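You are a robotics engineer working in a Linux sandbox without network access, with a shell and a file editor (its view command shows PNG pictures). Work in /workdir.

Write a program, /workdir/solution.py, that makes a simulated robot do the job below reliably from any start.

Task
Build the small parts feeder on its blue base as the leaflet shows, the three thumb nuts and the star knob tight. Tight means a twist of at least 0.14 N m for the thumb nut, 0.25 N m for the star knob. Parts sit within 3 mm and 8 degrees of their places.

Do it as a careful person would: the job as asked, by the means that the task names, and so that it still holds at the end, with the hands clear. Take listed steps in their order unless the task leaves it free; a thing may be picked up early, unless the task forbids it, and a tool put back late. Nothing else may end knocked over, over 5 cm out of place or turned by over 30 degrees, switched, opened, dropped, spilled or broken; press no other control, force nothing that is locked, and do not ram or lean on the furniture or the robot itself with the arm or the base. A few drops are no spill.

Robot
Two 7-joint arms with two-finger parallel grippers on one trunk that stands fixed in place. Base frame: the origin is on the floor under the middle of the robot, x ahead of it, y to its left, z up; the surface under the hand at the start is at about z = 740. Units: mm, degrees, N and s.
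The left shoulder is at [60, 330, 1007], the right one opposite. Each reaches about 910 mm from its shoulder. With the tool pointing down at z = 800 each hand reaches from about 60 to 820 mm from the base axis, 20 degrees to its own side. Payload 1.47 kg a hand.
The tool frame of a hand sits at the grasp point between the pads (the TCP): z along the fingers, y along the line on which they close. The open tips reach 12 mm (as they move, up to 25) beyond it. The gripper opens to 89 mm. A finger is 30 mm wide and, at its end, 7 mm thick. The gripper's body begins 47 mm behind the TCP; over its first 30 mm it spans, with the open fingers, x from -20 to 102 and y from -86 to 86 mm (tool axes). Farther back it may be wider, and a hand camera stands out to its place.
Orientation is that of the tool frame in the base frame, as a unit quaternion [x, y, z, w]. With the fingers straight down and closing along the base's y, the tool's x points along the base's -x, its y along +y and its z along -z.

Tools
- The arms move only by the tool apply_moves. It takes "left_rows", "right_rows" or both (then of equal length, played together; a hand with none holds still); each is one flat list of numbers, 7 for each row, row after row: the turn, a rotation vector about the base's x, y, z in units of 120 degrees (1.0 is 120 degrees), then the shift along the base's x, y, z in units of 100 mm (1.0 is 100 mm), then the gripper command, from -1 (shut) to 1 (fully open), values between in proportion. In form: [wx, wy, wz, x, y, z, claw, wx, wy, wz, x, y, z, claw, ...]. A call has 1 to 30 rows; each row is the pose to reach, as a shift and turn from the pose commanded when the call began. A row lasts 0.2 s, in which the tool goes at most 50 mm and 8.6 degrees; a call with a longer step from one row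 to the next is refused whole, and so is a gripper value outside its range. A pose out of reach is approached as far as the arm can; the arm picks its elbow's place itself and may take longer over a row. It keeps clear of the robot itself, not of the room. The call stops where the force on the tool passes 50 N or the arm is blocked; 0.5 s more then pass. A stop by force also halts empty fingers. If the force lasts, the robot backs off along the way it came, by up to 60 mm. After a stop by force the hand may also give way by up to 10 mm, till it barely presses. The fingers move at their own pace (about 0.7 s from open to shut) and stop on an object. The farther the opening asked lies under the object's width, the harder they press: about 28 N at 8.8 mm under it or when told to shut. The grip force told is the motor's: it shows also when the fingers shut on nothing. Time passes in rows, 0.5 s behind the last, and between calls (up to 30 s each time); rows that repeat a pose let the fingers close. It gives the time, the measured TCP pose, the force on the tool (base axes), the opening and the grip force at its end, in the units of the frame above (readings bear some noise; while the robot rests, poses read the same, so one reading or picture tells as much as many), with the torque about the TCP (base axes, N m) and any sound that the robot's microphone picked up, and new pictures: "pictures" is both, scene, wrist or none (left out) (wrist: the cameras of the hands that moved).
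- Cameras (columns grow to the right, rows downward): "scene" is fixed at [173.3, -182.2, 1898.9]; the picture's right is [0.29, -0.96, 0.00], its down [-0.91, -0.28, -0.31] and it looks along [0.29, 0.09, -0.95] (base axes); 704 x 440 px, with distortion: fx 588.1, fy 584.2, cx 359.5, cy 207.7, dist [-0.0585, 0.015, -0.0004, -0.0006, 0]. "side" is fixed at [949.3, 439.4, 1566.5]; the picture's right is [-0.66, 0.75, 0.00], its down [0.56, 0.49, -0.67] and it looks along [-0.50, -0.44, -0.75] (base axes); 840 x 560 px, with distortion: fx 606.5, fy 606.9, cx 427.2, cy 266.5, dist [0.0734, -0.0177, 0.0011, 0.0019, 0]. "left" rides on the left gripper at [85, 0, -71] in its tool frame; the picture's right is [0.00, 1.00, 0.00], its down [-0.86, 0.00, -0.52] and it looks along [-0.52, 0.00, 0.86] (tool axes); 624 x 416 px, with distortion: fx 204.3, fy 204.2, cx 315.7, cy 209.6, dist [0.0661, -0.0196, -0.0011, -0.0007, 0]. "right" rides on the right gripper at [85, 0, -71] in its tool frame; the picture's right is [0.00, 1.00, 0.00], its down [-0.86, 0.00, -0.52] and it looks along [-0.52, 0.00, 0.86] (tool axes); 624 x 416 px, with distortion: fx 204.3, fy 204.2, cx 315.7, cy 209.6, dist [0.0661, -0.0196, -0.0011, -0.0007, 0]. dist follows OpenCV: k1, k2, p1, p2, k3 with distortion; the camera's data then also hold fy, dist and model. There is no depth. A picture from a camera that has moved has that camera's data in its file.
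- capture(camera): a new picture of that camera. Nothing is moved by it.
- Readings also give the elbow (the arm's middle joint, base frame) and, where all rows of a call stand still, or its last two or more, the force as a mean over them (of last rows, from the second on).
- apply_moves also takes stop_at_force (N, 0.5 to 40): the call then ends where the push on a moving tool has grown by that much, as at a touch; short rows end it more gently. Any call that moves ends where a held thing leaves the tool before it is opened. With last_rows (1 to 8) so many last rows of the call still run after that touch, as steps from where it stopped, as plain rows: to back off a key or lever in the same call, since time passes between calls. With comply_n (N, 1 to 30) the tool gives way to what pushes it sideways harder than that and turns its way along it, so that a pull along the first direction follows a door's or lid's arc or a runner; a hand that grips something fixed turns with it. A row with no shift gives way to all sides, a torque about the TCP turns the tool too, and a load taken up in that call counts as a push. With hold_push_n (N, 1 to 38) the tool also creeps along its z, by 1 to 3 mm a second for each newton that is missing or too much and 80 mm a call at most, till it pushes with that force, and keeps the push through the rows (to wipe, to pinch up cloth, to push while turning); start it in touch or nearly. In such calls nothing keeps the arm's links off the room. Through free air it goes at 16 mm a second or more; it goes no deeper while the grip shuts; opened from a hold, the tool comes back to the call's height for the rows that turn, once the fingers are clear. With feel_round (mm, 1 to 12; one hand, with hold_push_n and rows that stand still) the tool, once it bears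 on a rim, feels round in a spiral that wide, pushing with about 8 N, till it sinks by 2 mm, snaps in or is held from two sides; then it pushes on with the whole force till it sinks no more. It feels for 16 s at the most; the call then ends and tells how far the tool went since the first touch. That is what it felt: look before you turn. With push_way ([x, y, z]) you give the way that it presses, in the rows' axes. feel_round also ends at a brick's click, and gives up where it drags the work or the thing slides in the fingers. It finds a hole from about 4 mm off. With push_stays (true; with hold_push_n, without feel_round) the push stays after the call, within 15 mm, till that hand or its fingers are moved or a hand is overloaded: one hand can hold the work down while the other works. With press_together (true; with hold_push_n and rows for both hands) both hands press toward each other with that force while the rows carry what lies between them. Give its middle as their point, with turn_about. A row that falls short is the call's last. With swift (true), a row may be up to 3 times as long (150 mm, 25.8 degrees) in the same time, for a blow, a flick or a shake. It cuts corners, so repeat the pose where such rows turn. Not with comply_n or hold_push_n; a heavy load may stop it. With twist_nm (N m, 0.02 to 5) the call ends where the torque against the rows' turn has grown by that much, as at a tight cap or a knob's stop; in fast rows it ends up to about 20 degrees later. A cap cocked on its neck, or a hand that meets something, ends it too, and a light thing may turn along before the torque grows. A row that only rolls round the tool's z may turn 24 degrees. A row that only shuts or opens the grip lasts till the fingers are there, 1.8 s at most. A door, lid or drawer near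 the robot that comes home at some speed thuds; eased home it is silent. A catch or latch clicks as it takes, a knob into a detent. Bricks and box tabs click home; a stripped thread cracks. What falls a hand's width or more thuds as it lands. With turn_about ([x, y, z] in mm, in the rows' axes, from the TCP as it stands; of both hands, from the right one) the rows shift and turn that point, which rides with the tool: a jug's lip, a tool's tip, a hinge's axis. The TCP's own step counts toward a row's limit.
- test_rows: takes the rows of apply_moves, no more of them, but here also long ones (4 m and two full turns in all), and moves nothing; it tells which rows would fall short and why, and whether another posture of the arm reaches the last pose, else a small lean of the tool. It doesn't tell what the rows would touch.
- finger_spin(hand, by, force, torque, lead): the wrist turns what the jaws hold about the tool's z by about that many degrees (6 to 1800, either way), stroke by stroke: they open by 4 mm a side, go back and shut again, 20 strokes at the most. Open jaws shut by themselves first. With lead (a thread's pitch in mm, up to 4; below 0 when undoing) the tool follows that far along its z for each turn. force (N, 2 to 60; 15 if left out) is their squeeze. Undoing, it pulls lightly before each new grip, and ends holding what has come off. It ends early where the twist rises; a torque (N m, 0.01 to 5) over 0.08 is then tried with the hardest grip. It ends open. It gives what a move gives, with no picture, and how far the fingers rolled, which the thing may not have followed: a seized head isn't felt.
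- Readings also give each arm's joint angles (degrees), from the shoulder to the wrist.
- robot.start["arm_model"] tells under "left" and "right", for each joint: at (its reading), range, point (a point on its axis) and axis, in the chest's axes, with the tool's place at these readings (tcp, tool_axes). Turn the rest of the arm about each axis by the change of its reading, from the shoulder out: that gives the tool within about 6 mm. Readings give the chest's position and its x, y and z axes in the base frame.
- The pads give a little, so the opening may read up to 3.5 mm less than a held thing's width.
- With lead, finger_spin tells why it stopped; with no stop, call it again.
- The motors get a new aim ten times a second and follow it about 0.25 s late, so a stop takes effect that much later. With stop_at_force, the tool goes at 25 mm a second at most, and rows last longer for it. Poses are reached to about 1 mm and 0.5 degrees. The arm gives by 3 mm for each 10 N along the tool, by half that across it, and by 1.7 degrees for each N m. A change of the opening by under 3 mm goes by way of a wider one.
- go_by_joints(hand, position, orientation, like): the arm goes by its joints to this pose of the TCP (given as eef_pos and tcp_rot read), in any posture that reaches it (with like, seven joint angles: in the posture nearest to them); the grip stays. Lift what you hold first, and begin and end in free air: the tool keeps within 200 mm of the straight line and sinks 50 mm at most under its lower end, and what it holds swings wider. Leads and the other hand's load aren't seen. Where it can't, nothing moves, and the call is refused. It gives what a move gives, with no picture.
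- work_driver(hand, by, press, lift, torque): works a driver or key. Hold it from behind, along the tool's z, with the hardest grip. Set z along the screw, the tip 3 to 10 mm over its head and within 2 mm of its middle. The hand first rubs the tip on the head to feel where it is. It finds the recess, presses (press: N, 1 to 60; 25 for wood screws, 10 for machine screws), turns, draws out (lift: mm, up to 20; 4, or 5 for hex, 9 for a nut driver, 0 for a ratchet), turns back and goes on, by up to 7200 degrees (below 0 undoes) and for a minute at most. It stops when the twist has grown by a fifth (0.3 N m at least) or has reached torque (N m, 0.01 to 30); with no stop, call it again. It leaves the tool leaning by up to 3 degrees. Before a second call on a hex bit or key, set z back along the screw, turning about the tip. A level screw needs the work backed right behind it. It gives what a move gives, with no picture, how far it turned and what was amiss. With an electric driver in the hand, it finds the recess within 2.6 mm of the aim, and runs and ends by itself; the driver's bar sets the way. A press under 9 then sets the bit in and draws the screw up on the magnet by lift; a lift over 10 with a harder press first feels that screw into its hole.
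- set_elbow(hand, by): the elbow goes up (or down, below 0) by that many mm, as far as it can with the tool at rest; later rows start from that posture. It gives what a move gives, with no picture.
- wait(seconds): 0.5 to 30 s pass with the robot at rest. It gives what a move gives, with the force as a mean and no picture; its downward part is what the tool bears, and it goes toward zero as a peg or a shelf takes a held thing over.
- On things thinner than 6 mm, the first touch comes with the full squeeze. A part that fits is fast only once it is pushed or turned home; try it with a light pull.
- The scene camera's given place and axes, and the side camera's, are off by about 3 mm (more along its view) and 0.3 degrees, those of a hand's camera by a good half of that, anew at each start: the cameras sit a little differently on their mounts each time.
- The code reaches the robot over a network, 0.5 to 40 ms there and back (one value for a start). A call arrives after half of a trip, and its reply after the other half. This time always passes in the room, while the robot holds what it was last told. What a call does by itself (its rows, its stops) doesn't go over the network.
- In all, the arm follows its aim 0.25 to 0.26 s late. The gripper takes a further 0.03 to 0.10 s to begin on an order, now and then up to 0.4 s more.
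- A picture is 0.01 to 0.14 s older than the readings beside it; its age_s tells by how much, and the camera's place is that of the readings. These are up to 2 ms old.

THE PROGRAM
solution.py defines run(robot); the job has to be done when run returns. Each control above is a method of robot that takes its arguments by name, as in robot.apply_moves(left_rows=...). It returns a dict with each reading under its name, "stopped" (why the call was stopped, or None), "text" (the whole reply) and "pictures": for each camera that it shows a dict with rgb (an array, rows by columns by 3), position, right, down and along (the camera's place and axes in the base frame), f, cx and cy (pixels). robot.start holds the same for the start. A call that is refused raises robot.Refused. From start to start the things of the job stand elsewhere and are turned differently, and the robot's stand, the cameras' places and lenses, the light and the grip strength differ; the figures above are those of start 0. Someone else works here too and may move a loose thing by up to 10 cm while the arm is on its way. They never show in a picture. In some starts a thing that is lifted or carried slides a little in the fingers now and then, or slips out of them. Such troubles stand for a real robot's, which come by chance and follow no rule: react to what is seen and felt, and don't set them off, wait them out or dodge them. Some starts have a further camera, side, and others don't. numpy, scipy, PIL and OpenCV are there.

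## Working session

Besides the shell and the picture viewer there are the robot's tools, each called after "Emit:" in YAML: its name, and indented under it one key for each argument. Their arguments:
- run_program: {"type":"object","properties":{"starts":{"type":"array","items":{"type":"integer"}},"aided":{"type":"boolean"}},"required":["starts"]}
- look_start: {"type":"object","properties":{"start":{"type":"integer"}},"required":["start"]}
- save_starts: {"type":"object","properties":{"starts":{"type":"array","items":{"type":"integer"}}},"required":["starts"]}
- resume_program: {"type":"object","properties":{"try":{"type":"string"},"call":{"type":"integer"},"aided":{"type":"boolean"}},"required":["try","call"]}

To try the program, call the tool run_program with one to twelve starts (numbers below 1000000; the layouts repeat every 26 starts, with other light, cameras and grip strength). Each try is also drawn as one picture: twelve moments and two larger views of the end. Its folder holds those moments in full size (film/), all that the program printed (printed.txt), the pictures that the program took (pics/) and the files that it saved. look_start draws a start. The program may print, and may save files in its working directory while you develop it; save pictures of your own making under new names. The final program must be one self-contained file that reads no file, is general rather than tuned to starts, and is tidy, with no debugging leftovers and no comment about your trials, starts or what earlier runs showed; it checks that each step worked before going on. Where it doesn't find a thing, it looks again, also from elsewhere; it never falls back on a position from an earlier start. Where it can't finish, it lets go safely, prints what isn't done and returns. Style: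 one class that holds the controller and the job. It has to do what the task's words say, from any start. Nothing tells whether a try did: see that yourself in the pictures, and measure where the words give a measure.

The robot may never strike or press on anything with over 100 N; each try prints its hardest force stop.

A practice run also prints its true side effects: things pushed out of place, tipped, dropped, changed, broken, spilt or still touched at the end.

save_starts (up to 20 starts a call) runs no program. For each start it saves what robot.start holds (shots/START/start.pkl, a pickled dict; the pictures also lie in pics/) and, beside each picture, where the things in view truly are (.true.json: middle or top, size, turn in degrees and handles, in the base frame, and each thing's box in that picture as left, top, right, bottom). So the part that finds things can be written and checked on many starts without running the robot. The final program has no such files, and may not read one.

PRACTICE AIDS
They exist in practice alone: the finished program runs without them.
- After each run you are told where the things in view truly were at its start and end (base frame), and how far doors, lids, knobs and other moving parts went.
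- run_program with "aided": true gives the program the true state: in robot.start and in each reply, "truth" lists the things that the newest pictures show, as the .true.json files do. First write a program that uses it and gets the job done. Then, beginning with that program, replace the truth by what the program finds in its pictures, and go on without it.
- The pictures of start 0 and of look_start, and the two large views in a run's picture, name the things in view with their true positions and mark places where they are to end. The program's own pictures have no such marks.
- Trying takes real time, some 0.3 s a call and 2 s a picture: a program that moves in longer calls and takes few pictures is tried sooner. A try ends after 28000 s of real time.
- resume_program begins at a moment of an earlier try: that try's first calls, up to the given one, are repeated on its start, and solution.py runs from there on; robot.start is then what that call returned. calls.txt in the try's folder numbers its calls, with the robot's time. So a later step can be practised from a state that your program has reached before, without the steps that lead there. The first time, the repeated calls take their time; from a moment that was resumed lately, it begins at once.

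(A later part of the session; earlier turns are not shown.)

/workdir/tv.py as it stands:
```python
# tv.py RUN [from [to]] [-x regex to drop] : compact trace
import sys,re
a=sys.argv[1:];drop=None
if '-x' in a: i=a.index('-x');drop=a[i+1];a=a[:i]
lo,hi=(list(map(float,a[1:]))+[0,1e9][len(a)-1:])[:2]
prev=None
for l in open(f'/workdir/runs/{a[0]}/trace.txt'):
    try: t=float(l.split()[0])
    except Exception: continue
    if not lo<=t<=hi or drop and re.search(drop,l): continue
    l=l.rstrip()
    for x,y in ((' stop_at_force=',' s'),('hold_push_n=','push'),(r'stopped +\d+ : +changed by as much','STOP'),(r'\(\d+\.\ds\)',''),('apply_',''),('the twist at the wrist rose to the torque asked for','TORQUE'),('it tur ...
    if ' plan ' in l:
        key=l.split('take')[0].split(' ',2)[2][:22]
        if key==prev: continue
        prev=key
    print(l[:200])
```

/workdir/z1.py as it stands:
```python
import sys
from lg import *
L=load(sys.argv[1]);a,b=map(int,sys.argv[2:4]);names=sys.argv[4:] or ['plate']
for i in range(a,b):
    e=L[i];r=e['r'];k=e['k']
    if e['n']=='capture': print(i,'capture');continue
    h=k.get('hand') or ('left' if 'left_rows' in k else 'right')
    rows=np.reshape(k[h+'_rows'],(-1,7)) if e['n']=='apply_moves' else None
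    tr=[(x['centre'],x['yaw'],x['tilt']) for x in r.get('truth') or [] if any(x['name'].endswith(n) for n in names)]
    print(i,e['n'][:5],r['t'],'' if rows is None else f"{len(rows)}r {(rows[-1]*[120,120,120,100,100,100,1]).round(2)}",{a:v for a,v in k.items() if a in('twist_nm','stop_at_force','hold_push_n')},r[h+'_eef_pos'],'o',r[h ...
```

```bash
cd /workdir && python3 tv.py 015_start0 -x "spot|hold_push|twist" | cut -c1-230 | awk 'NR>1' | head -150
```

```text
98 #72 plan coil FIT left c2.1 w20 take[597.7 72.3 819.8 y-0.0 t179.9] o34 leave[532.1 -63.9 843.8 y3.1 t179.9] o34 goal[532.0 -63.9 764.0 y3.1 t0.1] 
134 #78 inspect coil left 2v q1.80[597.8 71.9 740.0 y-0.3 t0.1] truth d[0.7 -0.1 -0.1] y-1.0 t0 
144 #87 pick coil True o19.8 g28.0 F[0.2 0.0 -4.4] held d[-0.5 0.1 -0.5] t0/0 
147 #91 sight [-1.1 -0.1 0 0.1 0.4 0 ] o19.8 held d[-1.1 -0.5 -0.6] t0/0 
151 #95 sight [0.8 0.1 0 -0.1 2.5 0 ] o19.8 held d[1.1 -0.5 -0.2] t3/0 
152 #97 s3 [533.1 -64.1 852.9] F [-0.1 0.2 -2.8] o 19.8 STOP held d[1 -0.2 -0.4] t0/3
162 #101 sight [-0.5 -0.1 0 0.2 -2.4 -0.1] o19.8 held d[-0.2 0.3 0.3] t2/3 
163 #103 s3 [533.3 -64.4 853.2] F [-0.7 0.9 -3.8] o 19.8 STOP held d[-0.4 -0.4 -0.1] t0/1
173 #106 insert True at[0.6 -0.2 0.2 0.1 -0.1 0 ] held d[-0.4 -0.3 0.1] t0/1 
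184 #115 seated coil True q0.78 off[-0.3 -0.1 0.7 0 0 -0.6] truth d[0.1 -0.1 -0.2] y3.0 t0 ==== 
184 #115 plan spring FIT left c2.7 w22 take[378.7 38.3 819.3 y-73.6 t179.8] o36 leave[536.6 -9.7 843.2 y-176.9 t180.0] o36 goal[529.4 -10.1 764.0 y3.1 t0.0] 
190 #121 inspect spring left 2v q0.87[380.4 31.5 740.0 y106.3 t0.0] truth d[0.3 0.1 0.4] y106.0 t0 
206 #133 pick spring True o22.1 g27.7 F[0.1 0.6 -1.3] held d[-0.3 -0.1 -0.2] t0/0 
210 #136 sight [0 -0.1 0 0.1 0.5 0 ] o22.1 held d[0.4 0.3 0.1] t1/0 
214 #140 sight [0.9 0.1 0 -0.1 -0.9 0 ] o22.1 held d[-0.8 0 -0.4] t1/0 
215 #142 s3 [537.8 -9.3 842.9] F [-0.1 -0.7 0.1] o 22.1 STOP held d[-0.3 0.2 -0.3] t0/1
220 #144 insert True at[-0.1 0.1 0.3 -0.1 -0.1 0 ] held d[-0.2 0.1 -0.3] t0/1 
230 #154 seated spring True q1.06 off[-0.3 0.4 0.1 0 0 0.5] truth d[-0.7 0.6 0.4] y4.0 t0 ==== 
237 #160 inspect spring left 2v q1.12[431.2 -218.8 748.0 y-88.8 t0.1] truth d[-0.8 0.6 0.4] y-89.0 t0 
253 #171 pick spring True o22.0 g28.1 F[0.4 0.6 -1.8] held d[-0.1 0.7 -0.3] t0/0 
258 #174 sight [-0.1 0.1 1.6 -0.1 -0.6 0 ] o22.0 held d[-0.6 0.2 0.8] t1/1 
261 #178 sight [0.9 -0.1 -1.5 0 -0.9 0 ] o22.0 held d[-0.1 -0.1 2 ] t1/0 
262 #180 s3 [482.7 -86.3 845.8] F [0.0 -1.0 0.3] o 22.0 STOP held d[0 -0.2 2 ] t0/1
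273 #183 insert True at[0.7 -0.3 2.6 -0.1 -0.2 0.1] held d[0.8 -1 2 ] t0/1 
284 #193 seated spring True q1.36 off[0.3 0.1 -0.9 0 -0.1 1.6] truth d[-0.4 0.2 0.4] y123.0 t0 ==== 
284 #193 plan spring REST right c10.7 w20 take[428.3 -171.8 770.5 y15.0 t165.5] o34 leave[647.1 -477.1 808.5 y-90.0 t105.0] o34 goal[654.3 -495.7 740.5 y-180.0 t0.0] 
300 #203 inspect spring right 3v q0.86[361.2 -183.1 751.0 y-74.8 t89.4] truth d[0.2 0 0.5] y-75.0 t90 
314 #215 pick spring True o20.0 g28.3 F[-0.1 -0.3 -2.0] held d[0 -0.5 0.7] t89/90 
318 #217 go_by_ [647.2 -477.4 998.3] F [0.2 -0.2 0.0] o 0.2 heard: thud held d[-0.1 -53 217.5] t0/88
321 #217 lose spring[654.5 -496.1 741.1 y-180.0 t0.1] 
339 #229 inspect spring right 3v q-0.72LOST[654.5 -496.1 741.1 y-180.0 t0.1] truth d[-18.1 -67 34.5] y117.0 t90 
339 #229 audit spring 
355 #239 inspect spring right 3v q0.98[632.8 -450.0 751.3 y117.0 t89.9] truth d[0.1 -0.3 0.4] y117.0 t90 
368 #248 inspect spring right 3v q0.98[632.8 -450.1 751.1 y117.2 t89.8] truth d[0 -0.3 0.3] y117.0 t90 
388 #259 pick spring True o19.9 g27.8 F[0.2 -1.1 -1.3] held d[0.1 -0.2 0 ] t90/90 
390 #262 sight [-0.4 0.2 0.2 0 -0.4 0.1] o19.9 held d[-0.2 -0.2 -0.6] t89/90 
399 #269 set_down True 
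413 #279 inspect spring right 3v q0.93[654.0 -495.8 751.0 y116.6 t89.1] truth d[-0.6 0.5 0.8] y117.0 t90 
427 #289 pick spring True o19.8 g27.9 F[0.0 0.4 -1.4] held d[-0.4 -0.3 0.4] t89/90 
432 #293 sight [0.4 0 0 0 -0.5 0.3] o19.8 held d[0 -0.7 0.8] t1/1 
441 #300 set_down True 
441 #300 plan spring FIT right c2.7 w22 take[648.3 -491.5 819.9 y-29.8 t179.8] o36 leave[576.8 -95.3 843.2 y62.7 t180.0] o36 goal[580.0 -89.0 764.0 y-117.3 t0.0] 
452 #307 inspect spring right 2v q0.88[654.6 -494.6 740.0 y149.1 t0.1] truth d[0.1 0.7 0.4] y150.0 t0 
464 #319 pick spring True o22.1 g27.4 F[0.3 0.5 -2.2] held d[-0.2 0.3 0.3] t0/0 
467 #322 sight [0.4 -0.1 0 0.3 0.7 -0.1] o22.1 held d[0.1 -0.2 -0.5] t1/0 
470 #326 sight [0 0 -0.1 -0.1 -0.2 0 ] o22.1 held d[-0.1 -0.5 0.4] t0/0 
471 #328 s3 [577.5 -94.8 852.6] F [-0.1 0.0 -1.2] o 22.1 STOP held d[-0.4 0.2 0.3] t0/1
481 #331 insert True at[0.1 1 0.1 0.2 0.2 0 ] held d[0 0.4 -0.5] t0/0 
493 #340 seated spring True q1.06 off[0.3 0.6 -0.5 0 0.2 0.9] truth d[0 0.6 0.4] y-117.0 t0 ==== 
505 #350 seated spring True q0.88 off[0 -0.1 0.1 0.1 0.2 0.8] truth d[-0.6 0.4 0.4] y123.0 t0 ==== 
505 #350 seated spring True q0.92 off[0.6 0.7 -0.6 0 -0.1 0 ] truth d[0.4 0.5 0.4] y-117.0 t0 ==== 
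505 #350 seated spring True q1.12 off[-0.3 0.3 -0.2 -0.1 -0.1 1.3] truth d[-0.1 0.4 0.4] y4.0 t0 ==== 
505 #350 plan plate FIT right c2.3 w41.5 take[336.0 268.2 777.1 y-43.2 t179.9] o56 leave[532.2 -63.8 871.0 y-27.4 t180.0] o56 goal[532.2 -63.8 834.0 y122.6 t0.0] 
513 #356 inspect plate right 2v q2.23[335.9 268.2 740.1 y106.7 t0.1] truth d[-0.1 0.1 0.4] y107.0 t0 
529 #366 pick plate True o42.1 g28.0 F[0.7 -0.1 -4.8] held d[-0.4 -0.9 0 ] t0/0 
534 #369 sight [-0.8 0.1 0.1 0 -0.2 0 ] o42.1 held d[-0.3 -0.7 -0.2] t0/0 
538 #373 sight [0.1 0 0 -0.1 0 0 ] o42.1 held d[0.3 0.3 -0.2] t0/0 
539 #375 s3 [532.2 -64.1 871.6] F [-0.9 0.1 -2.4] o 42.1 STOP held d[0.1 0 0.5] t0/0
545 #377 insert True at[0.7 0.2 0.3 -0.1 -0.1 0.1] held d[-0.2 -0.6 0.6] t0/0 
556 #386 seated plate True q1.70 off[0 0.1 0.1 0 0.1 -0.1] truth d[0.3 0.1 0.2] y123.0 t0 ==== 
556 #386 plan nut REST right c6.1 w19 take[354.7 123.7 768.3 y169.5 t180.0] o33 leave[292.1 246.1 768.8 y180.0 t180.0] o33 goal[286.1 246.1 740.5 y0.0 t0.0] 
572 #396 inspect nut right 3v q1.92[348.5 124.6 740.0 y-27.3 t0.0] truth d[-0.5 -0.4 0.4] y64.0 t0 
572 #396 plan nut REST right c5.7 w19 take[354.4 124.9 768.3 y-177.3 t180.0] o33 leave[292.1 246.1 768.8 y-180.0 t180.0] o33 goal[286.1 246.1 740.5 y-30.0 t0.0] 
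592 #407 pick nut True o19.5 g28.2 F[0.0 -0.2 -0.1] held d[-0.2 0 -0.1] t0/0 
594 #410 sight [-0.6 0.1 0 0 0.4 0 ] o19.5 held d[0.6 0 -0.3] t1/0 
604 #417 set_down True 
604 #417 plan nut FIT right c2.5 w19 take[286.7 245.7 772.1 y-179.9 t180.0] o33 leave[537.0 -9.6 872.3 y122.6 t180.0] o33 goal[537.0 -9.6 841.0 y-87.4 t0.0] 
617 #426 inspect nut right 3v q1.89[286.3 246.1 740.0 y-29.9 t0.0] truth d[0.3 0.1 0.4] y61.0 t0 
641 #439 pick nut True o19.2 g27.9 F[0.0 0.8 -1.0] held d[0 -0.4 -1.3] t0/1 
643 #442 sight [-1.3 0.1 -0.1 0 0.3 0 ] o19.2 held d[0.7 -0.6 -1.3] t0/1 
646 #446 sight [0 0 0 0 0 0] o19.2 held d[0.8 -0.6 -1 ] t0/1 
647 #448 s3 [536.6 -8.4 881.5] F [0.2 -0.9 -0.8] o 19.2 STOP held d[0.2 -0.3 -1.5] t0/1
649 #448 insert True at[0.1 0.4 9.1 0.2 0.3 0 ] held d[0.2 -0.3 -1.5] t0/1 
649 #448 free_roll (-20 100) 
746 #489 tighten True 
756 #498 seated nut True q1.51 off[-0.7 0.1 0.5 0 0.1 0 ] truth d[0.1 0.8 0.4] y-8.0 t0 ==== 
756 #498 plan nut REST right c10.2 w19 take[397.4 -123.1 772.0 y-77.6 t137.0] o24 leave[390.6 -143.5 768.8 y-120.0 t180.0] o33 goal[396.1 -133.9 740.5 y30.0 t0.0] 
770 #509 inspect nut right 3v q1.91[397.8 -134.4 743.8 y-82.5 t43.0] truth d[0.2 -0.4 -0.8] y92.0 t43 
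770 #509 plan nut REST right c8.4 w19 take[395.7 -118.3 770.1 y-82.5 t137.0] o33 leave[393.1 -139.1 770.8 y-120.0 t180.0] o33 goal[396.1 -133.9 740.5 y-120.0 t0.0] 
785 #519 pick nut True o19.5 g27.5 F[0.5 0.2 -0.8] held d[-0.5 0.1 -0.5] t43/43 
789 #523 sight [-0.5 0 0 0 0.3 0 ] o19.5 held d[0.5 0.6 -0.7] t0/1 
792 #527 s4 [393.3 -140.3 769.9] F [0.1 -0.2 -1.2] o 19.5 STOP held d[0.6 0.5 -0.8] t0/1
798 #530 set_down True 
798 #530 plan nut FIT right c2.5 w19 take[396.6 -134.5 771.0 y-120.0 t179.9] o33 leave[483.4 -87.2 872.3 y-116.8 t180.0] o33 goal[483.4 -87.2 841.0 y-116.8 t0.0] 
810 #539 inspect nut right 3v q1.86[396.1 -134.8 740.0 y-101.6 t0.0] truth d[0.2 0.2 0.4] y56.0 t0 
822 #548 pick nut True o19.0 g27.7 F[0.4 0.2 1.0] held d[0.1 0.1 -0.2] t0/1 
824 #551 sight [-0.2 0.1 0 0 0.3 0 ] o19.0 held d[-0.4 -0.4 -0.3] t0/1 
827 #555 sight [0 0 0 0 0 0] o19.0 held d[0.5 0.1 -0.2] t0/0 
828 #557 s3 [483.8 -87.3 878.3] F [-0.1 -0.1 0.3] o 19.0 STOP held d[-0.3 0 -0.8] t0/0
830 #557 insert True at[0.3 -0.8 5.8 0.1 -0.3 -0.1] held d[-0.3 0 -0.8] t0/0 
830 #557 free_roll (-30 100) 
920 #594 tighten True 
929 #603 seated nut True q1.70 off[-0.1 0.3 0.2 0 0 0 ] truth d[0.2 0.7 0.4] y20.0 t0 ==== 
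929 #603 plan nut REST right c31.3 w19 take[221.6 -49.4 767.1 y174.5 t180.0] o33 leave[265.0 250.9 763.5 y150.0 t105.0] o33 goal[256.1 256.1 754.5 y-144.1 t105.0] 
945 #612 inspect nut right 3v q1.80[227.2 -49.6 754.8 y-31.1 t180.0] truth d[-0.8 0.4 -0.6] y12.0 t180 
959 #621 lose nut[227.4 -50.0 756.7 y-31.0 t179.8] 
976 #634 inspect nut right 3v q1.67[227.3 -49.3 754.8 y-127.4 t180.0] truth d[-0.8 0.8 -0.6] y14.0 t180 
994 #643 inspect nut right 3v q1.71[227.5 -49.6 754.8 y16.4 t180.0] truth d[-0.4 0.4 -0.6] y14.0 t180 
1018 #653 pick nut True o19.1 g27.6 F[0.7 -0.4 -1.0] held d[-0.3 0 0.3] t180/180 
1022 #656 sight [-0.3 0.1 0 0 0 0 ] o19.1 held d[0.3 -0.1 -0.5] t105/105 
1023 #657 lose nut[257.8 258.4 752.7 y-30.0 t104.8] 
1023 #658 [266.7 251.9 781.2] F [-0.3 -0.5 0.4] o 16.6 heard: thud thud
1042 #665 REFUSED go_by_joints it found no way there; nothing moved
1045 #666 travel FAILED [212.6 273.6 881.9 y115.4 t180.0] 
1045 #666 REFUSED go_by_joints it found no way there; nothing moved
1047 #667 travel FAILED [217.3 212.3 881.9 y160.4 t180.0] 
1054 #673 inspect nut left 3v q-1.07LOST[257.8 258.4 752.7 y-30.0 t104.8] truth d[-284.4 271.9 -97.2] y-7.0 t0 
1054 #673 audit nut 
1102 #710 inspect nut right 3v q1.35[483.0 -88.0 841.2 y145.6 t0.0] truth d[0 -0.1 0.6] y20.0 t0 
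1102 #710 plan nut REST None 
1142 #719 inspect nut right 3v q1.84[483.0 -88.1 841.2 y153.2 t0.1] truth d[-0.1 -0.2 0.6] y20.0 t0 
1183 #728 inspect nut right 3v q1.52[483.0 -87.2 841.6 y-164.4 t0.1] truth d[0 0.7 1 ] y20.0 t0 
1224 #737 inspect nut right 3v q1.33[483.1 -87.3 841.1 y8.1 t0.1] truth d[0.1 0.7 0.5] y20.0 t0 
1265 #746 inspect nut right 3v q1.77[483.4 -87.9 841.1 y4.0 t0.1] truth d[0.4 0.2 0.5] y20.0 t0 
1303 #755 inspect nut right 3v q1.31[483.6 -87.8 860.4 y85.4 t180.0] truth d[0.6 0.2 5 ] y20.0 t0 
1343 #764 inspect nut right 3v q1.76[483.0 -88.0 841.1 y-23.9 t0.0] truth d[0 0.1 0.5] y20.0 t0 
1384 #774 inspect nut right 3v q1.66[483.3 -88.0 841.4 y-4.3 t0.1] truth d[0.3 0.1 0.8] y20.0 t0 
1424 #783 inspect nut right 3v q1.78[483.3 -88.0 841.3 y-4.3 t0.0] truth d[0.3 0 0.7] y20.0 t0 
1462 #792 inspect nut right 3v q1.16[483.3 -87.4 841.2 y30.8 t0.0] truth d[0.3 0.6 0.6] y20.0 t0 
1494 #793 END
```

```bash
cd /workdir && python3 z1.py 015_start0 612 666 nut | cut -c1-330 | sed -e 's/(\[53[67].0, -[0-9.]*, 848.0\], [-0-9.]*, 0)//; s/(\[48[34].0, -[0-9.]*, 848.0\], [-0-9.]*, 0)//'
```

```text
612 go_by 951.6  {} [221.3, -50.0, 902.3] o 88.8 g 0.0 F [0.0, -0.7, 0.1] j -119.6  [([228.0, -50.0, 748.0], 12.0, 180), , ]
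613 go_by 952.5  {} [221.7, -49.7, 862.7] o 88.8 g 0.1 F [1.4, 0.2, 0.0] j -119.4  [([228.0, -50.0, 748.0], 12.0, 180), , ]
614 apply 953.2 1r [ 0.  0. -0.  0.  0.  0.  1.] {} [221.6, -49.7, 862.9] o 88.8 g 0.1 F [0.2, -0.3, -0.3] j -119.3  [([228.0, -50.0, 748.0], 12.0, 180), , ]
615 capture
616 apply 954.5 3r [ -0.    -0.    -0.     0.     0.   -68.    -0.26] {} [220.6, -51.3, 796.3] o 32.6 g 0.2 F [0.0, 0.6, -0.3] j -119.9  [([228.0, -50.0, 748.0], 12.0, 180), , ]
617 apply 955.6 3r [  0.     0.    -0.     0.     0.   -10.    -0.26] {'stop_at_force': 8} [221.3, -49.6, 785.8] o 32.6 g 0.0 F [-0.7, 0.3, -0.5] j -119.7  [([228.0, -50.0, 748.0], 12.0, 180), , ]
618 apply 957.0 4r [  0.    -0.    -0.    -0.     0.   -18.    -0.26] {'stop_at_force': 8} [221.2, -49.7, 767.4] o 32.6 g 0.0 F [0.0, 0.7, 0.4] j -119.5  [([228.0, -50.0, 748.0], 12.0, 180), , ]
619 apply 957.9 1r [-0. -0. -0.  0.  0.  0. -1.] {} [221.2, -49.8, 767.3] o 19.1 g 27.7 F [-0.3, 0.1, -0.4] j -119.5  [([228.0, -50.0, 748.0], 12.0, 180), , ]
620 apply 959.2 4r [ 0. -0. -0.  0.  0. 12. -1.] {'stop_at_force': 25} [221.4, -49.9, 778.3] o 12.0 g 27.8 F [0.6, 0.9, -0.2] j -119.7  [([228.0, -50.0, 748.0], 14.0, 180), , ]
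621 apply 960.2 1r [ 0.    0.    0.    0.    0.    0.   -0.42] {} [220.4, -50.0, 778.6] o 25.6 g 0.1 F [0.1, 0.7, -0.2] j -119.6  [([228.0, -50.0, 748.0], 14.0, 180), , ]
622 apply 961.3 3r [ 0.    0.    0.    0.04 -0.04 18.   -0.42] {} [222.3, -48.8, 796.2] o 25.6 g 0.1 F [-0.3, -0.8, 0.9] j -119.9  [([228.0, -50.0, 748.0], 14.0, 180), , ]
623 apply 963.3 7r [  0.     0.     0.     0.     0.   198.    -0.42] {} [218.6, -48.5, 993.9] o 25.6 g 0.0 F [-0.7, 0.4, -0.3] j -120.1  [([228.0, -50.0, 748.0], 14.0, 180), , ]
624 go_by 965.2  {} [222.0, -50.5, 1014.3] o 25.6 g 0.0 F [-0.8, 0.7, 0.9] j -120.5  [([228.0, -50.0, 748.0], 14.0, 180), , ]
625 go_by 966.4  {} [249.5, -28.4, 905.1] o 25.6 g 0.1 F [0.0, -0.3, 0.7] j -135.6  [([228.0, -50.0, 748.0], 14.0, 180), , ]
626 apply 967.5 1r [0. 0. 0. 0. 0. 0. 1.] {} [249.5, -28.3, 905.2] o 88.6 g 0.0 F [0.5, 0.1, -1.1] j -135.6  [([228.0, -50.0, 748.0], 14.0, 180), , ]
627 capture
628 go_by 971.1  {} [357.7, 49.8, 891.3] o 88.6 g 0.0 F [-0.4, -0.7, -0.4] j -51.6  [([228.0, -50.0, 748.0], 14.0, 180), , ]
629 apply 971.9 1r [0. 0. 0. 0. 0. 0. 1.] {} [357.5, 49.7, 891.4] o 88.6 g 0.1 F [-0.5, -0.2, -1.0] j -51.7  [([228.0, -50.0, 748.0], 14.0, 180), , ]
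630 capture
631 go_by 975.3  {} [327.2, -179.8, 890.7] o 88.6 g 0.0 F [-0.2, 0.3, -0.6] j 14.2  [([228.0, -50.0, 748.0], 14.0, 180), , ]
632 apply 976.0 1r [0. 0. 0. 0. 0. 0. 1.] {} [327.3, -179.7, 890.7] o 88.6 g 0.0 F [-0.5, 0.7, -0.8] j 14.1  [([228.0, -50.0, 748.0], 14.0, 180), , ]
633 capture
634 go_by 982.9  {} [246.5, -130.5, 881.9] o 88.6 g 0.0 F [0.0, 0.9, 0.2] j 32.5  [([228.0, -50.0, 748.0], 14.0, 180), , ]
635 apply 983.7 1r [0. 0. 0. 0. 0. 0. 1.] {} [246.8, -130.5, 882.2] o 88.6 g 0.0 F [0.5, -0.6, -0.3] j 32.2  [([228.0, -50.0, 748.0], 14.0, 180), , ]
636 capture
637 go_by 987.7  {} [206.0, 31.7, 881.9] o 88.6 g 0.1 F [-1.0, -0.2, -0.4] j 53.5  [([228.0, -50.0, 748.0], 14.0, 180), , ]
638 apply 988.5 1r [0. 0. 0. 0. 0. 0. 1.] {} [206.0, 31.7, 882.0] o 88.6 g 0.1 F [0.9, 0.4, -0.2] j 53.5  [([228.0, -50.0, 748.0], 14.0, 180), , ]
639 capture
640 go_by 994.0  {} [210.6, -77.8, 882.5] o 88.6 g 0.1 F [-0.1, -0.1, -0.1] j 152.7  [([228.0, -50.0, 748.0], 14.0, 180), , ]
641 apply 994.8 1r [0. 0. 0. 0. 0. 0. 1.] {} [210.6, -77.9, 882.5] o 88.6 g 0.1 F [-0.1, 0.1, -0.3] j 152.7  [([228.0, -50.0, 748.0], 14.0, 180), , ]
642 capture
643 go_by 1008.7  {} [198.9, -90.1, 952.4] o 88.6 g 0.1 F [-0.2, 0.6, 0.7] j -134.0  [([228.0, -50.0, 748.0], 14.0, 180), , ]
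644 go_by 1009.8  {} [221.8, -51.0, 863.3] o 88.6 g 0.1 F [-0.1, -0.2, -0.6] j -135.1  [([228.0, -50.0, 748.0], 14.0, 180), , ]
645 apply 1010.6 1r [ 0.  0. -0.  0.  0.  0.  1.] {} [221.8, -51.2, 863.4] o 88.6 g 0.2 F [0.1, 0.3, -0.7] j -135.1  [([228.0, -50.0, 748.0], 14.0, 180), , ]
646 capture
647 apply 1011.9 3r [  0.     0.    -0.     0.     0.   -68.    -0.26] {} [221.9, -50.1, 795.9] o 32.9 g 0.1 F [0.6, -0.5, 0.0] j -135.3  [([228.0, -50.0, 748.0], 14.0, 180), , ]
648 apply 1013.0 3r [  0.     0.    -0.     0.     0.   -10.    -0.26] {'stop_at_force': 8} [221.9, -51.8, 785.6] o 32.9 g 0.0 F [-0.6, -0.8, 0.2] j -135.7  [([228.0, -50.0, 748.0], 14.0, 180), , ]
649 apply 1014.3 4r [  0.     0.    -0.    -0.    -0.   -18.    -0.26] {'stop_at_force': 8} [222.5, -51.3, 767.0] o 32.9 g 0.0 F [0.3, 0.6, -1.0] j -136.2  [([228.0, -50.0, 748.0], 14.0, 180), , ]
650 apply 1015.4 1r [ 0.  0. -0.  0.  0.  0. -1.] {} [222.5, -51.3, 767.0] o 19.1 g 28.1 F [0.3, 0.1, 1.0] j -136.2  [([228.0, -50.0, 748.0], 14.0, 180), , ]
651 apply 1016.8 4r [ 0.  0. -0.  0.  0. 12. -1.] {'stop_at_force': 25} [222.2, -51.3, 778.8] o 19.1 g 28.3 F [-0.8, -0.3, 0.7] j -135.9  [([228.0, -50.0, 759.0], 14.0, 180), , ]
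652 apply 1018.9 7r [  0.   0.  -0.   0.   0. 198.  -1.] {} [222.6, -53.4, 977.9] o 19.1 g 27.6 F [0.7, -0.4, -1.0] j -135.1  [([228.0, -52.0, 958.0], 14.0, 180), , ]
653 go_by 1021.5  {} [265.7, 251.5, 882.0] o 19.1 g 27.8 F [0.0, 0.3, 0.1] j -131.2  [([250.0, 260.0, 872.0], -38.0, 105), , ]
654 apply 1022.2 1r [ 0.  0.  0.  0.  0.  0. -1.] {} [265.4, 251.2, 882.0] o 19.1 g 28.2 F [0.1, -0.5, 0.3] j -131.3  [([250.0, 260.0, 872.0], -38.0, 105), , ]
655 capture
656 apply 1023.9 4r [  0.    -0.01  -0.02  -0.12  -0.04 -98.69  -1.  ] {} [266.7, 253.1, 782.3] o 2.7 g 2.7 F [0.5, 0.1, 0.5] j -137.3  [([168.0, 289.0, 672.0], 81.0, 96), , ]
657 apply 1024.9 1r [ 0.    0.    0.    0.    0.    0.   -0.62] {} [266.7, 251.9, 781.2] o 16.6 g 0.0 F [-0.3, -0.5, 0.4] j -137.4  [([-51.0, 267.0, 18.0], 59.0, 175), , ]
658 apply 1026.0 3r [ 0.    0.    0.   15.06 -8.72  4.61 -0.62] {} [281.3, 243.4, 786.8] o 16.6 g 0.0 F [0.7, 0.7, 0.2] j -137.3  [([-162.0, 271.0, 10.0], 112.0, 43), , ]
659 apply 1027.4 4r [ 0.    0.    0.    0.    0.   90.   -0.62] {} [280.2, 243.2, 877.0] o 16.6 g 0.0 F [-0.5, -0.5, -0.2] j -131.5  [([-162.0, 271.0, 10.0], 112.0, 43), , ]
660 go_by 1034.8  {} [229.8, -171.8, 1120.5] o 16.6 g 0.0 F [0.4, 0.3, -0.3] j 150.2  [([-162.0, 271.0, 10.0], 112.0, 43), , ]
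661 go_by 1038.4  {} [249.6, -520.2, 1049.5] o 16.6 g 0.0 F [-0.1, 0.5, 0.9] j 0.4  [([-162.0, 271.0, 10.0], 112.0, 43), , ]
662 go_by 1041.3  {} [288.8, 246.5, 881.9] o 89.0 g 0.1 F [0.0, 0.3, 0.0] j 44.3  [([-162.0, 271.0, 10.0], 112.0, 43), , ]
663 apply 1042.0 1r [0. 0. 0. 0. 0. 0. 1.] {} [289.0, 246.8, 882.1] o 89.0 g 0.0 F [0.5, -0.2, -0.1] j 44.1  [([-162.0, 271.0, 10.0], 112.0, 43), , ]
664 capture
665 apply 1045.1 2r [ 0.  0.  0.  0.  0. 30.  1.] {'stop_at_force': 15} [288.0, 245.9, 911.9] o 89.0 g 0.0 F [0.0, -0.2, -0.3] j 44.2  [([-162.0, 271.0, 10.0], 112.0, 43), , ]
```

```bash
cd /workdir && python3 tv.py 015_start17 -x "spot|hold_push|twist" | cut -c1-230 | awk 'NR>1' | grep -n -A70 "seated plate" | cut -d- -f2- | head -90
```

```text
0.4 -0.6 0.1 0 0 0.2] truth d[-0.4 -0.1 0.3] y28.0 t0 ==== 
482 #309 plan nut REST None 
482 #309 plan nut FIT right c3.1 w19 take[290.5 -134.8 779.3 y100.6 t180.0] o33 leave[521.3 -101.1 872.4 y28.1 t179.9] o33 goal[521.3 -101.1 841.1 y148.1 t0.1] 
506 #319 inspect nut right 3v q1.66[290.8 -134.2 748.0 y158.4 t0.0] truth d[-0.2 -0.2 0.4] y85.0 t0 
521 #331 pick nut True o19.3 g28.1 F[-0.5 0.5 -0.6] held d[-0.1 0.5 -0.6] t0/0 
525 #335 sight [-1.2 -0.1 0 0 0.5 0 ] o19.3 held d[-0.8 0 -0.6] t1/0 
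528 #339 sight [0 0 0 0 0 0] o19.3 held d[-1.3 0.4 -0.6] t0/1 
530 #341 s3 [522.0 -100.9 878.2] F [0.2 0.2 -0.1] o 19.3 STOP held d[-0.8 -0.3 -0.7] t0/0
531 #341 insert True at[0 -0.3 5.9 -0.2 -0.1 0.2] held d[-0.8 -0.3 -0.7] t0/0 
531 #341 free_roll (-20 100) 
625 #382 tighten True 
638 #392 seated nut True q1.66 off[0 0.5 0.7 0 0 0 ] truth d[-0.6 0.5 0.5] y-5.0 t0 ==== 
638 #392 plan nut REST None 
638 #392 plan nut REST right c32.3 w19 take[217.7 119.4 767.1 y149.2 t180.0] o33 leave[321.2 -452.9 763.5 y120.0 t105.0] o33 goal[316.1 -443.9 754.5 y-174.1 t105.0] 
669 #402 inspect nut right 3v q1.82[224.3 115.0 740.0 y-107.1 t0.0] truth d[-0.7 0 0.4] y155.0 t0 
669 #402 plan nut FIT right c2.9 w19 take[224.3 115.0 771.3 y-167.1 t180.0] o33 leave[448.1 -41.4 872.3 y148.4 t179.9] o33 goal[448.1 -41.4 841.0 y-151.6 t0.1] 
688 #411 pick nut True o19.5 g27.9 F[-0.1 0.1 -0.1] held d[-0.2 0.3 0.1] t0/1 
693 #414 sight [-1.2 -0.1 -0.1 0 0.2 0 ] o19.5 held d[0.9 -0.1 0 ] t0/1 
696 #418 sight [0.1 0 0 0 0 0 ] o19.5 held d[0.1 -0.8 0.2] t0/1 
697 #420 s3 [446.6 -41.3 884.4] F [-0.4 -0.8 0.5] o 19.5 STOP held d[0.4 -1 -0.6] t0/1
705 #421 insert True at[1 0.8 6 0 -0.1 0 ] held d[0.1 -0.6 0.4] t0/0 
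705 #421 free_roll (-20 100) 
800 #462 tighten True 
812 #472 seated nut True q1.44 off[0.2 0.3 1.1 0 0.2 0 ] truth d[0 0.4 0.4] y89.0 t0 ==== 
812 #472 plan nut REST None 
812 #472 travel FAILED [355.6 -62.2 881.9 y171.3 t180.0] 
856 #483 inspect nut right 3v q0.31LOST[371.2 -96.2 748.5 y179.5 t78.4] truth d[-70.5 -55.3 -98 ] y89.0 t0 
856 #483 audit nut 
870 #492 inspect nut right 3v q1.41[448.9 -40.5 842.0 y-171.3 t0.1] truth d[-0.1 0.4 1.4] y89.0 t0 
910 #501 inspect nut right 3v q1.29[449.5 -40.5 841.7 y171.0 t0.1] truth d[0.5 0.5 1.1] y89.0 t0 
948 #510 inspect nut right 3v q1.49[449.2 -40.6 841.9 y-12.7 t0.0] truth d[0.2 0.5 1.3] y89.0 t0 
988 #519 inspect nut right 3v q1.66[449.4 -40.4 860.5 y-124.7 t179.8] truth d[0.3 0.6 5.1] y89.0 t0 
1026 #528 inspect nut right 3v q1.31[449.2 -40.1 841.7 y-95.5 t0.1] truth d[0.3 0.9 1.1] y89.0 t0 
1065 #537 inspect nut right 3v q1.32[448.9 -40.5 860.9 y-157.8 t180.0] truth d[-0.1 0.6 5.5] y89.0 t0 
1105 #546 inspect nut right 3v q1.42[449.5 -40.4 841.5 y-135.0 t0.0] truth d[0.5 0.5 0.9] y89.0 t0 
1143 #556 inspect nut right 3v q1.39[449.3 -40.3 860.7 y-73.7 t180.0] truth d[0.2 0.7 5.3] y89.0 t0 
1183 #566 inspect nut right 3v q1.82[449.5 -40.4 841.6 y-31.6 t0.1] truth d[0.5 0.6 1 ] y89.0 t0 
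1222 #576 inspect nut right 3v q1.28[449.1 -40.4 842.1 y-31.8 t0.0] truth d[0.1 0.6 1.5] y89.0 t0 
1261 #585 inspect nut right 3v q1.70[449.5 -40.5 841.4 y57.1 t0.1] truth d[0.4 0.6 0.8] y89.0 t0 
1293 #586 END
```

```bash
cd /workdir && python3 tv.py 015_start22 | cut -c1-230 | tail -50
```

```text
690 #400 twist_nm=0.168 [614.5 -87.2 871.9] F [1.3 3.1 0.3] o 19.4 T0.1 g20.8 j34.4 [614.0 -87.0 848.0] y79.0 base[([557.0 -80.0] -90.0)]
700 #402 twist_nm=0.15680000000000002 [614.5 -87.0 871.3] F [-0.4 0.2 0.0] o 19.3 T0.12 g20.9 j34.0 [614.0 -87.0 848.0] y79.0 base[([557.0 -80.0] -90.0)]
709 #404 twist_nm=0.14700000000000002 [614.1 -87.0 872.1] F [0.2 0.9 -0.1] o 19.3 T-0.09 g21.0 j-1.3 [614.0 -87.0 848.0] y78.0 base[([557.0 -80.0] -90.0)] stopped 10 : the torque grew by the amount as
713 #404 tighten True 
726 #414 seated nut True q1.29 off[-0.4 0.3 0.7 -0.1 0 0 ] truth d[-0.3 0.4 0.4] y78.0 t0 ==== 
739 #423 inspect nut right 3v q1.43[388.7 -434.4 740.0 y9.8 t0.0] truth d[-0.3 0.7 0.4] y9.0 t0 
752 #432 pick nut True o19.3 g21.0 F[-0.2 0.3 0.3] held d[0.1 0.5 -0.2] t0/0 
757 #436 sight [-0.3 0 0 0 0.5 0 ] o19.3 held d[-0.8 0.2 -0.1] t1/0 
760 #440 sight [-0.1 0 0 0 -0.1 0 ] o19.3 held d[-0.2 0.6 0 ] t0/1 
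762 #442 s3 [539.5 -29.2 882.7] F [-0.1 -0.6 -0.8] o 19.3 STOP held d[-0.5 0.9 -0.7] t0/1
763 #443 push4 [540.1 -28.0 878.6] F [-1.7 0.1 3.6] o 19.3 held d[0.2 1 -0.8] t0/1
770 #443 insert True at[0.6 1 5.7 0 0 -0.2] held d[0.2 1 -0.8] t0/1 
770 #443 free_roll (-60 70) 
770 #444 push4 [539.9 -28.9 876.2] F [0.1 -1.4 2.0] o 19.3 held d[0 0 -2.2] t0/1
779 #448 twist_nm=0.1 [539.8 -29.0 872.4] F [-1.3 -2.6 2.9] o 19.1 T0.04 g20.3 j160.1 [541.0 -28.0 854.0] y106.0 base[([557.0 -80.0] -90.0)]
784 #450 twist_nm=0.1 [539.6 -28.9 872.3] F [-1.5 -2.7 0.0] o 19.2 T0.01 g20.0 j160.0 [540.0 -28.0 854.0] y-24.0 base[([557.0 -80.0] -90.0)]
789 #452 twist_nm=0.1 [539.1 -29.1 872.1] F [-0.2 -1.2 1.0] o 19.0 T0.02 g20.9 j159.8 [540.0 -29.0 853.0] y-155.0 base[([557.0 -80.0] -90.0)]
793 #454 twist_nm=0.1 [539.2 -29.8 871.8] F [-0.1 0.8 0.1] o 19.4 T-0.01 g19.5 j159.1 [539.0 -29.0 853.0] y75.0 base[([557.0 -80.0] -90.0)]
798 #456 twist_nm=0.1 [539.4 -29.4 871.9] F [0.7 0.0 0.2] o 19.3 T-0.01 g20.4 j159.4 [539.0 -29.0 852.0] y-55.0 base[([557.0 -80.0] -90.0)]
803 #458 twist_nm=0.1 [539.9 -29.3 872.0] F [-1.9 -0.8 2.7] o 19.2 T0.0 g19.3 j160.0 [540.0 -29.0 852.0] y175.0 base[([557.0 -80.0] -90.0)]
808 #460 twist_nm=0.1 [539.9 -28.8 871.9] F [1.3 -0.4 0.5] o 19.1 T-0.01 g20.0 j159.5 [539.0 -29.0 852.0] y45.0 base[([557.0 -80.0] -90.0)]
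812 #462 twist_nm=0.1 [539.5 -29.2 871.9] F [-1.0 -1.3 0.3] o 19.1 T0.04 g20.6 j159.7 [540.0 -29.0 851.0] y-86.0 base[([557.0 -80.0] -90.0)]
817 #464 twist_nm=0.1 [539.0 -29.6 872.8] F [-0.9 -1.9 2.7] o 19.1 T0.02 g19.7 j159.7 [539.0 -29.0 851.0] y144.0 base[([557.0 -80.0] -90.0)]
822 #466 twist_nm=0.1 [539.3 -29.4 871.6] F [-0.4 -1.1 -0.3] o 19.4 T0.0 g20.5 j159.3 [540.0 -29.0 851.0] y14.0 base[([557.0 -80.0] -90.0)]
827 #468 twist_nm=0.1 [539.6 -29.1 871.5] F [-0.3 -0.4 -0.2] o 19.0 T0.01 g21.0 j159.2 [540.0 -29.0 850.0] y-116.0 base[([557.0 -80.0] -90.0)]
831 #470 twist_nm=0.1 [539.0 -29.5 872.2] F [-0.2 -0.4 1.5] o 19.2 T0.02 g19.9 j159.8 [539.0 -29.0 850.0] y114.0 base[([557.0 -80.0] -90.0)]
836 #472 twist_nm=0.1 [538.9 -29.5 872.5] F [0.0 -1.3 2.5] o 19.3 T-0.03 g19.2 j159.9 [539.0 -29.0 849.0] y-17.0 base[([557.0 -80.0] -90.0)]
841 #474 twist_nm=0.1 [539.2 -29.5 871.8] F [-0.4 0.1 0.2] o 19.2 T-0.03 g20.2 j159.5 [539.0 -29.0 849.0] y-147.0 base[([557.0 -80.0] -90.0)]
845 #476 twist_nm=0.1 [539.3 -29.4 872.6] F [1.8 0.3 1.6] o 19.4 T0.01 g19.3 j159.6 [539.0 -30.0 849.0] y83.0 base[([557.0 -80.0] -90.0)]
850 #478 twist_nm=0.1 [539.2 -29.9 872.2] F [-0.6 0.0 0.7] o 19.2 T-0.04 g18.8 j131.4 [539.0 -30.0 848.0] y-9.0 base[([557.0 -80.0] -90.0)] stopped 8 : the torque grew by the amount asked
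855 #480 twist_nm=0.196 [539.1 -28.2 872.1] F [-3.1 -2.0 0.8] o 19.1 T0.07 g20.9 j102.0 [539.0 -29.0 848.0] y-17.0 base[([557.0 -80.0] -90.0)]
861 #482 twist_nm=0.18200000000000002 [539.2 -29.1 872.1] F [-0.2 2.4 -0.2] o 18.8 T0.08 g20.6 j101.9 [539.0 -30.0 848.0] y-19.0 base[([557.0 -80.0] -90.0)]
867 #484 twist_nm=0.168 [539.4 -29.0 871.9] F [0.0 0.4 0.6] o 19.1 T0.08 g21.4 j101.7 [539.0 -30.0 848.0] y-20.0 base[([557.0 -80.0] -90.0)]
874 #486 twist_nm=0.15680000000000002 [539.4 -29.3 871.6] F [-0.6 -1.4 0.3] o 19.2 T0.09 g20.8 j101.5 [539.0 -30.0 848.0] y-21.0 base[([557.0 -80.0] -90.0)]
880 #488 twist_nm=0.14700000000000002 [539.1 -28.9 872.1] F [0.0 -0.8 -0.5] o 18.9 T0.1 g20.6 j101.8 [539.0 -30.0 848.0] y-22.0 base[([557.0 -80.0] -90.0)]
887 #490 twist_nm=0.1 [540.2 -29.6 872.5] F [-1.2 -0.3 -0.1] o 19.4 T-0.07 g20.3 j44.1 [539.0 -30.0 848.0] y-20.0 base[([557.0 -80.0] -90.0)] stopped 4 : the torque grew by the amount asked
890 #492 twist_nm=0.196 [539.2 -28.6 872.1] F [-3.1 -1.3 -0.2] o 19.1 T0.09 g21.0 j101.6 [539.0 -30.0 848.0] y-21.0 base[([557.0 -80.0] -90.0)]
896 #494 twist_nm=0.18200000000000002 [539.3 -29.4 871.9] F [0.1 -0.4 0.7] o 19.3 T0.04 g20.7 j101.6 [539.0 -30.0 848.0] y-22.0 base[([557.0 -80.0] -90.0)]
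902 #496 twist_nm=0.168 [539.8 -29.9 872.5] F [-4.0 -1.9 2.8] o 19.0 T0.09 g20.9 j101.4 [539.0 -29.0 848.0] y-23.0 base[([557.0 -80.0] -90.0)]
909 #498 twist_nm=0.15680000000000002 [539.3 -29.3 872.0] F [-0.3 0.2 0.8] o 18.9 T0.13 g20.8 j101.6 [539.0 -30.0 848.0] y-24.0 base[([557.0 -80.0] -90.0)]
916 #500 twist_nm=0.14700000000000002 [539.1 -29.6 872.2] F [0.1 -2.4 -0.5] o 19.3 T0.02 g20.9 j101.7 [539.0 -30.0 848.0] y-24.0 base[([557.0 -80.0] -90.0)]
923 #502 twist_nm=0.1 [539.5 -29.5 871.9] F [0.4 -1.0 -0.5] o 19.0 T-0.09 g20.3 j38.5 [539.0 -30.0 848.0] y-24.0 base[([557.0 -80.0] -90.0)] stopped 3 : the torque grew by the amount asked
926 #504 twist_nm=0.196 [539.3 -29.4 871.9] F [2.3 1.2 0.6] o 19.2 T0.03 g21.1 j101.4 [539.0 -30.0 848.0] y-25.0 base[([557.0 -80.0] -90.0)]
932 #506 twist_nm=0.18200000000000002 [538.8 -29.2 872.0] F [2.3 2.2 0.1] o 19.2 T0.11 g20.7 j101.4 [539.0 -30.0 848.0] y-25.0 base[([557.0 -80.0] -90.0)]
938 #508 twist_nm=0.168 [538.9 -29.1 872.1] F [2.7 1.1 -0.4] o 19.3 T0.09 g21.6 j101.5 [539.0 -30.0 848.0] y-26.0 base[([557.0 -80.0] -90.0)]
944 #510 twist_nm=0.15680000000000002 [539.3 -29.7 872.1] F [0.2 -0.7 -0.9] o 19.0 T0.02 g20.4 j101.0 [539.0 -30.0 848.0] y-26.0 base[([557.0 -80.0] -90.0)]
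951 #512 twist_nm=0.14700000000000002 [539.8 -30.2 871.8] F [-2.1 -0.7 0.9] o 19.1 T0.11 g20.5 j101.4 [539.0 -30.0 848.0] y-27.0 base[([557.0 -80.0] -90.0)]
955 #512 tighten False 
964 #521 seated nut True q1.74 off[-1 -1.1 0.4 -0.2 0.1 0 ] truth d[-0.1 0.4 0.5] y-27.0 t0 ==== 
970 #523 END
```

```bash
cd /workdir && for s in 0 14 16 17 22 23 24; do echo "== $s"; python3 - <<EOF
import re
L=open('runs/015_start$s/trace.txt').read().split('\n')
out=[];prev=None
for l in L:
    m=re.search(r'twist_nm=([\d.]+) .* T([-\d.]+) g([\d.]+) j([-\d.]+) \[(.*?)\] y([-\d.]+)',l)
    if m:
        lim=float(m[1]);y=float(m[6]);st='stopped' in l
        if lim>0.1 or st: out.append(f"{lim:.3f}{'!' if st else ''}:T{m[2]}:y{y:.0f}:j{float(m[4]):.0f}")
        g=m[3]
    if ' tighten ' in l: print('g',g,' '.join(out),l.split()[3]);out=[]
EOF
done; grep -l finger_spin runs/0*/trace.txt | head; grep -h -i "finger" runs/009*/trace.txt runs/01[0-2]*/trace.txt | cut -c1-400 | head -20
```

```text
== 0
g 28.1 0.100!:T-0.07:y-3:j-95 0.196!:T-0.05:y-8:j-88 True
g 28.4 0.100!:T-0.04:y38:j39 0.196!:T-0.08:y20:j-30 True
== 14
g 27.9 0.100!:T-0.05:y80:j71 0.196!:T-0.07:y67:j55 True
g 28.4 0.100!:T-0.05:y-107:j-110 0.196:T0.11:y-117:j-54 0.182!:T-0.12:y-117:j-102 True
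g 27.9 0.100!:T-0.02:y127:j-56 0.196:T0.07:y113:j-4 0.182!:T-0.07:y114:j-71 True
g 28.0 0.100!:T-0.02:y114:j-49 0.350!:T-0.18:y114:j-84 True
== 16
g 25.8 0.100!:T0.03:y-75:j60 0.196:T0.09:y-89:j31 0.182:T0.11:y-91:j31 0.168:T0.14:y-92:j31 0.157:T0.11:y-93:j31 0.147!:T-0.04:y-94:j-13 True
g 25.8 0.100!:T-0.01:y-101:j130 0.196:T0.05:y-113:j101 0.182:T0.11:y-114:j101 0.168:T0.11:y-115:j101 0.157:T0.05:y-116:j101 0.147!:T-0.03:y-116:j66 True
g 26.3 0.100!:T-0.05:y-41:j-72 0.196:T0.1:y-52:j-19 0.182:T0.06:y-52:j-19 0.168:T0.01:y-53:j-19 0.157:T0.08:y-54:j-19 0.147!:T-0.05:y-54:j-54 True
g 25.8 0.100!:T-0.09:y-93:j18 0.350!:T-0.15:y-93:j51 True
== 17
g 27.6 0.100!:T-0.11:y1:j-5 0.196!:T-0.04:y-5:j-11 True
g 28.2 0.100!:T-0.03:y101:j-112 0.196!:T-0.1:y89:j-90 True
== 22
g 21.0 0.100!:T-0.04:y97:j62 0.196:T0.07:y92:j34 0.182:T0.1:y90:j34 0.168:T0.09:y88:j34 0.157:T0.12:y86:j34 0.147:T0.13:y85:j34 0.100!:T-0.05:y87:j-26 0.196:T0.08:y84:j34 0.182:T0.07:y83:j34 0.168:T0.14:y82:j34 0.157:T0.12:y81:j34 0.147:T0.12:y81:j34 0.100!:T-0.05:y82:j-30 0.196:T0.08:y81:j34 0.182:T0.1:y80:j34 0.168:T0.1:y79:j34 0.157:T0.12:y79:j34 0.147!:T-0.09:y78:j-1 True
g 20.5 0.100!:T-0.04:y-9:j131 0.196:T0.07:y-17:j102 0.182:T0.08:y-19:j102 0.168:T0.08:y-20:j102 0.157:T0.09:y-21:j102 0.147:T0.1:y-22:j102 0.100!:T-0.07:y-20:j44 0.196:T0.09:y-21:j102 0.182:T0.04:y-22:j102 0.168:T0.09:y-23:j101 0.157:T0.13:y-24:j102 0.147:T0.02:y-24:j102 0.100!:T-0.09:y-24:j38 0.196:T0.03:y-25:j101 0.182:T0.11:y-25:j101 0.168:T0.09:y-26:j102 0.157:T0.02:y-26:j101 0.147:T0.11:y-27:j101 False
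== 23
g 28.4 0.100!:T-0.05:y-163:j-101 0.196:T0.1:y-169:j-157 0.182:T0.12:y-171:j-157 0.168!:T-0.01:y-171:j-102 True
g 28.1 0.100!:T-0.09:y53:j-0 0.196:T0.14:y39:j-49 0.182:T0.07:y38:j-49 0.168!:T-0.05:y38:j15 True
g 27.7 0.100!:T0.0:y-158:j-118 0.196:T0.08:y-165:j-91 0.182:T0.11:y-166:j-91 0.168:T0.14:y-166:j-91 0.157!:T-0.08:y-166:j-48 True
g 27.9 0.100!:T-0.01:y39:j3 0.350!:T-0.14:y39:j36 True
== 24
g 28.6 0.100!:T-0.02:y12:j-79 0.196!:T-0.04:y1:j-3 True
g 27.7 0.100!:T-0.05:y16:j-150 0.196!:T-0.09:y6:j-142 True
g 28.1 0.100!:T-0.05:y-86:j28 0.196!:T-0.11:y-100:j48 True
g 27.5 0.100!:T-0.06:y2:j90 0.350!:T-0.09:y-100:j136 True
runs/009_start1/trace.txt
  515.2 #367    finger_spin {'by': 1800, 'force': 15, 'torque': 0.2, 'lead': 1.0} pos [435.1, -150.2, 878.4] F [0.4, -0.4, -0.3] M [0.02, -0.04, -0.01] o 29.3 | fingers rolled: 1090.0 strokes: 7
  576.5 #368    finger_spin {'by': 1800, 'force': 15, 'torque': 0.2, 'lead': 1.0} pos [436.2, -150.3, 876.7] F [0.2, 0.4, 0.4] M [-0.03, -0.02, 0.02] o 29.3 | fingers rolled: 1090.0 strokes: 7
  644.6 #369    finger_spin {'by': 1800, 'force': 15, 'torque': 0.2, 'lead': 1.0} pos [436.0, -149.9, 877.0] F [-0.6, 0.3, -0.1] M [0.01, -0.01, 0.02] o 29.6 | fingers rolled: 183.0 strokes: 4 stopped: it turns too hard, or the strokes slip, at about 0.18 N m
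  678.6 #370    finger_spin {'by': 1800, 'force': 15, 'torque': 0.2, 'lead': 1.0} pos [435.0, -149.0, 876.9] F [-0.3, 0.6, 0.1] M [-0.02, 0.02, 0.03] o 29.3 | fingers rolled: 343.0 strokes: 5 stopped: it turns too hard, or the strokes slip, at about 0.18 N m
  718.7 #371    finger_spin {'by': 1800, 'force': 15, 'torque': 0.2, 'lead': 1.0} pos [436.9, -150.2, 877.2] F [-0.3, -0.3, -0.7] M [0.02, 0.01, -0.01] o 29.3 | fingers rolled: 153.0 strokes: 4 stopped: it turns too hard, or the strokes slip, at about 0.18 N m
  746.3 #372    finger_spin {'by': 1800, 'force': 15, 'torque': 0.2, 'lead': 1.0} pos [437.9, -148.9, 877.4] F [-0.2, -0.3, 0.2] M [-0.03, -0.03, -0.02] o 29.3 | fingers rolled: 163.0 strokes: 4 stopped: it turns too hard, or the strokes slip, at about 0.19 N m
  835.9 #428    finger_spin {'by': 1800, 'force': 15, 'torque': 0.2, 'lead': 1.0} pos [506.8, -210.3, 881.7] F [0.6, -0.5, 0.7] M [0.0, 0.0, 0.0] o 29.3 | fingers rolled: 1090.0 strokes: 7
  895.4 #429    finger_spin {'by': 1800, 'force': 15, 'torque': 0.2, 'lead': 1.0} pos [506.1, -211.3, 879.1] F [0.5, 0.0, -1.1] M [0.02, 0.01, 0.0] o 30.0 | fingers rolled: 900.0 strokes: 6
  958.6 #430    finger_spin {'by': 1800, 'force': 15, 'torque': 0.2, 'lead': 1.0} pos [505.7, -211.6, 878.9] F [1.0, 0.7, -0.6] M [0.0, 0.02, 0.0] o 28.7 | fingers rolled: 440.0 strokes: 5 stopped: it turns too hard, or the strokes slip, at about 0.18 N m
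 1003.3 #431    finger_spin {'by': 1800, 'force': 15, 'torque': 0.2, 'lead': 1.0} pos [506.0, -211.8, 878.0] F [0.3, -0.8, -1.6] M [-0.01, 0.03, 0.0] o 29.3 | fingers rolled: 120.0 strokes: 5 stopped: it turns too hard, or the strokes slip, at about 0.19 N m
 1043.6 #432    finger_spin {'by': 1800, 'force': 15, 'torque': 0.2, 'lead': 1.0} pos [505.7, -211.9, 878.4] F [0.3, 0.1, 0.2] M [0.0, -0.01, 0.0] o 29.9 | fingers rolled: 185.0 strokes: 4 stopped: it turns too hard, or the strokes slip, at about 0.17 N m
 1071.1 #433    finger_spin {'by': 1800, 'force': 15, 'torque': 0.2, 'lead': 1.0} pos [506.4, -212.2, 878.3] F [-0.3, -0.1, 0.3] M [0.02, -0.02, 0.03] o 29.9 | fingers rolled: 123.0 strokes: 4 stopped: it turns too hard, or the strokes slip, at about 0.17 N m
 1164.8 #486    finger_spin {'by': 1800, 'force': 15, 'torque': 0.2, 'lead': 1.0} pos [525.4, -118.4, 873.9] F [3.2, -0.9, -2.5] M [0.07, 0.06, 0.16] o 29.4 | fingers rolled: 129.0 strokes: 3 stopped: the twist at the wrist rose to the torque asked for
  499.8 #363    finger  [536.0, -9.6, 874.9] F [-0.1, 0.8, 0.6] o 29.2  fingers rolled: 1150.0 
  568.4 #364    finger  [541.4, -8.7, 876.0] F [0.0, -0.2, 0.5] o 74.3  fingers rolled: 821.0 
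  634.7 #365    finger  [536.3, -9.6, 875.9] F [0.2, -0.4, 1.1] o 29.0 the twist at the wrist rose to the torque asked for fingers rolled: 209.0 
 1026.3 #612    finger  [483.8, -87.6, 876.1] F [-0.7, 0.0, 0.7] o 29.3  fingers rolled: 1060.0 
 1085.4 #613    finger  [483.3, -86.9, 874.0] F [-0.3, -0.4, -0.1] o 29.3  fingers rolled: 1080.0 
 1152.3 #614    finger  [482.7, -87.6, 875.0] F [0.4, 0.2, -0.7] o 49.1 the twist at the wrist rose to the torque asked for fingers rolled: 183.0 
 1657.9 #930    finger  [577.4, -94.8, 877.6] F [0.6, -0.1, -0.5] o 28.9  fingers rolled: 1210.0 
```

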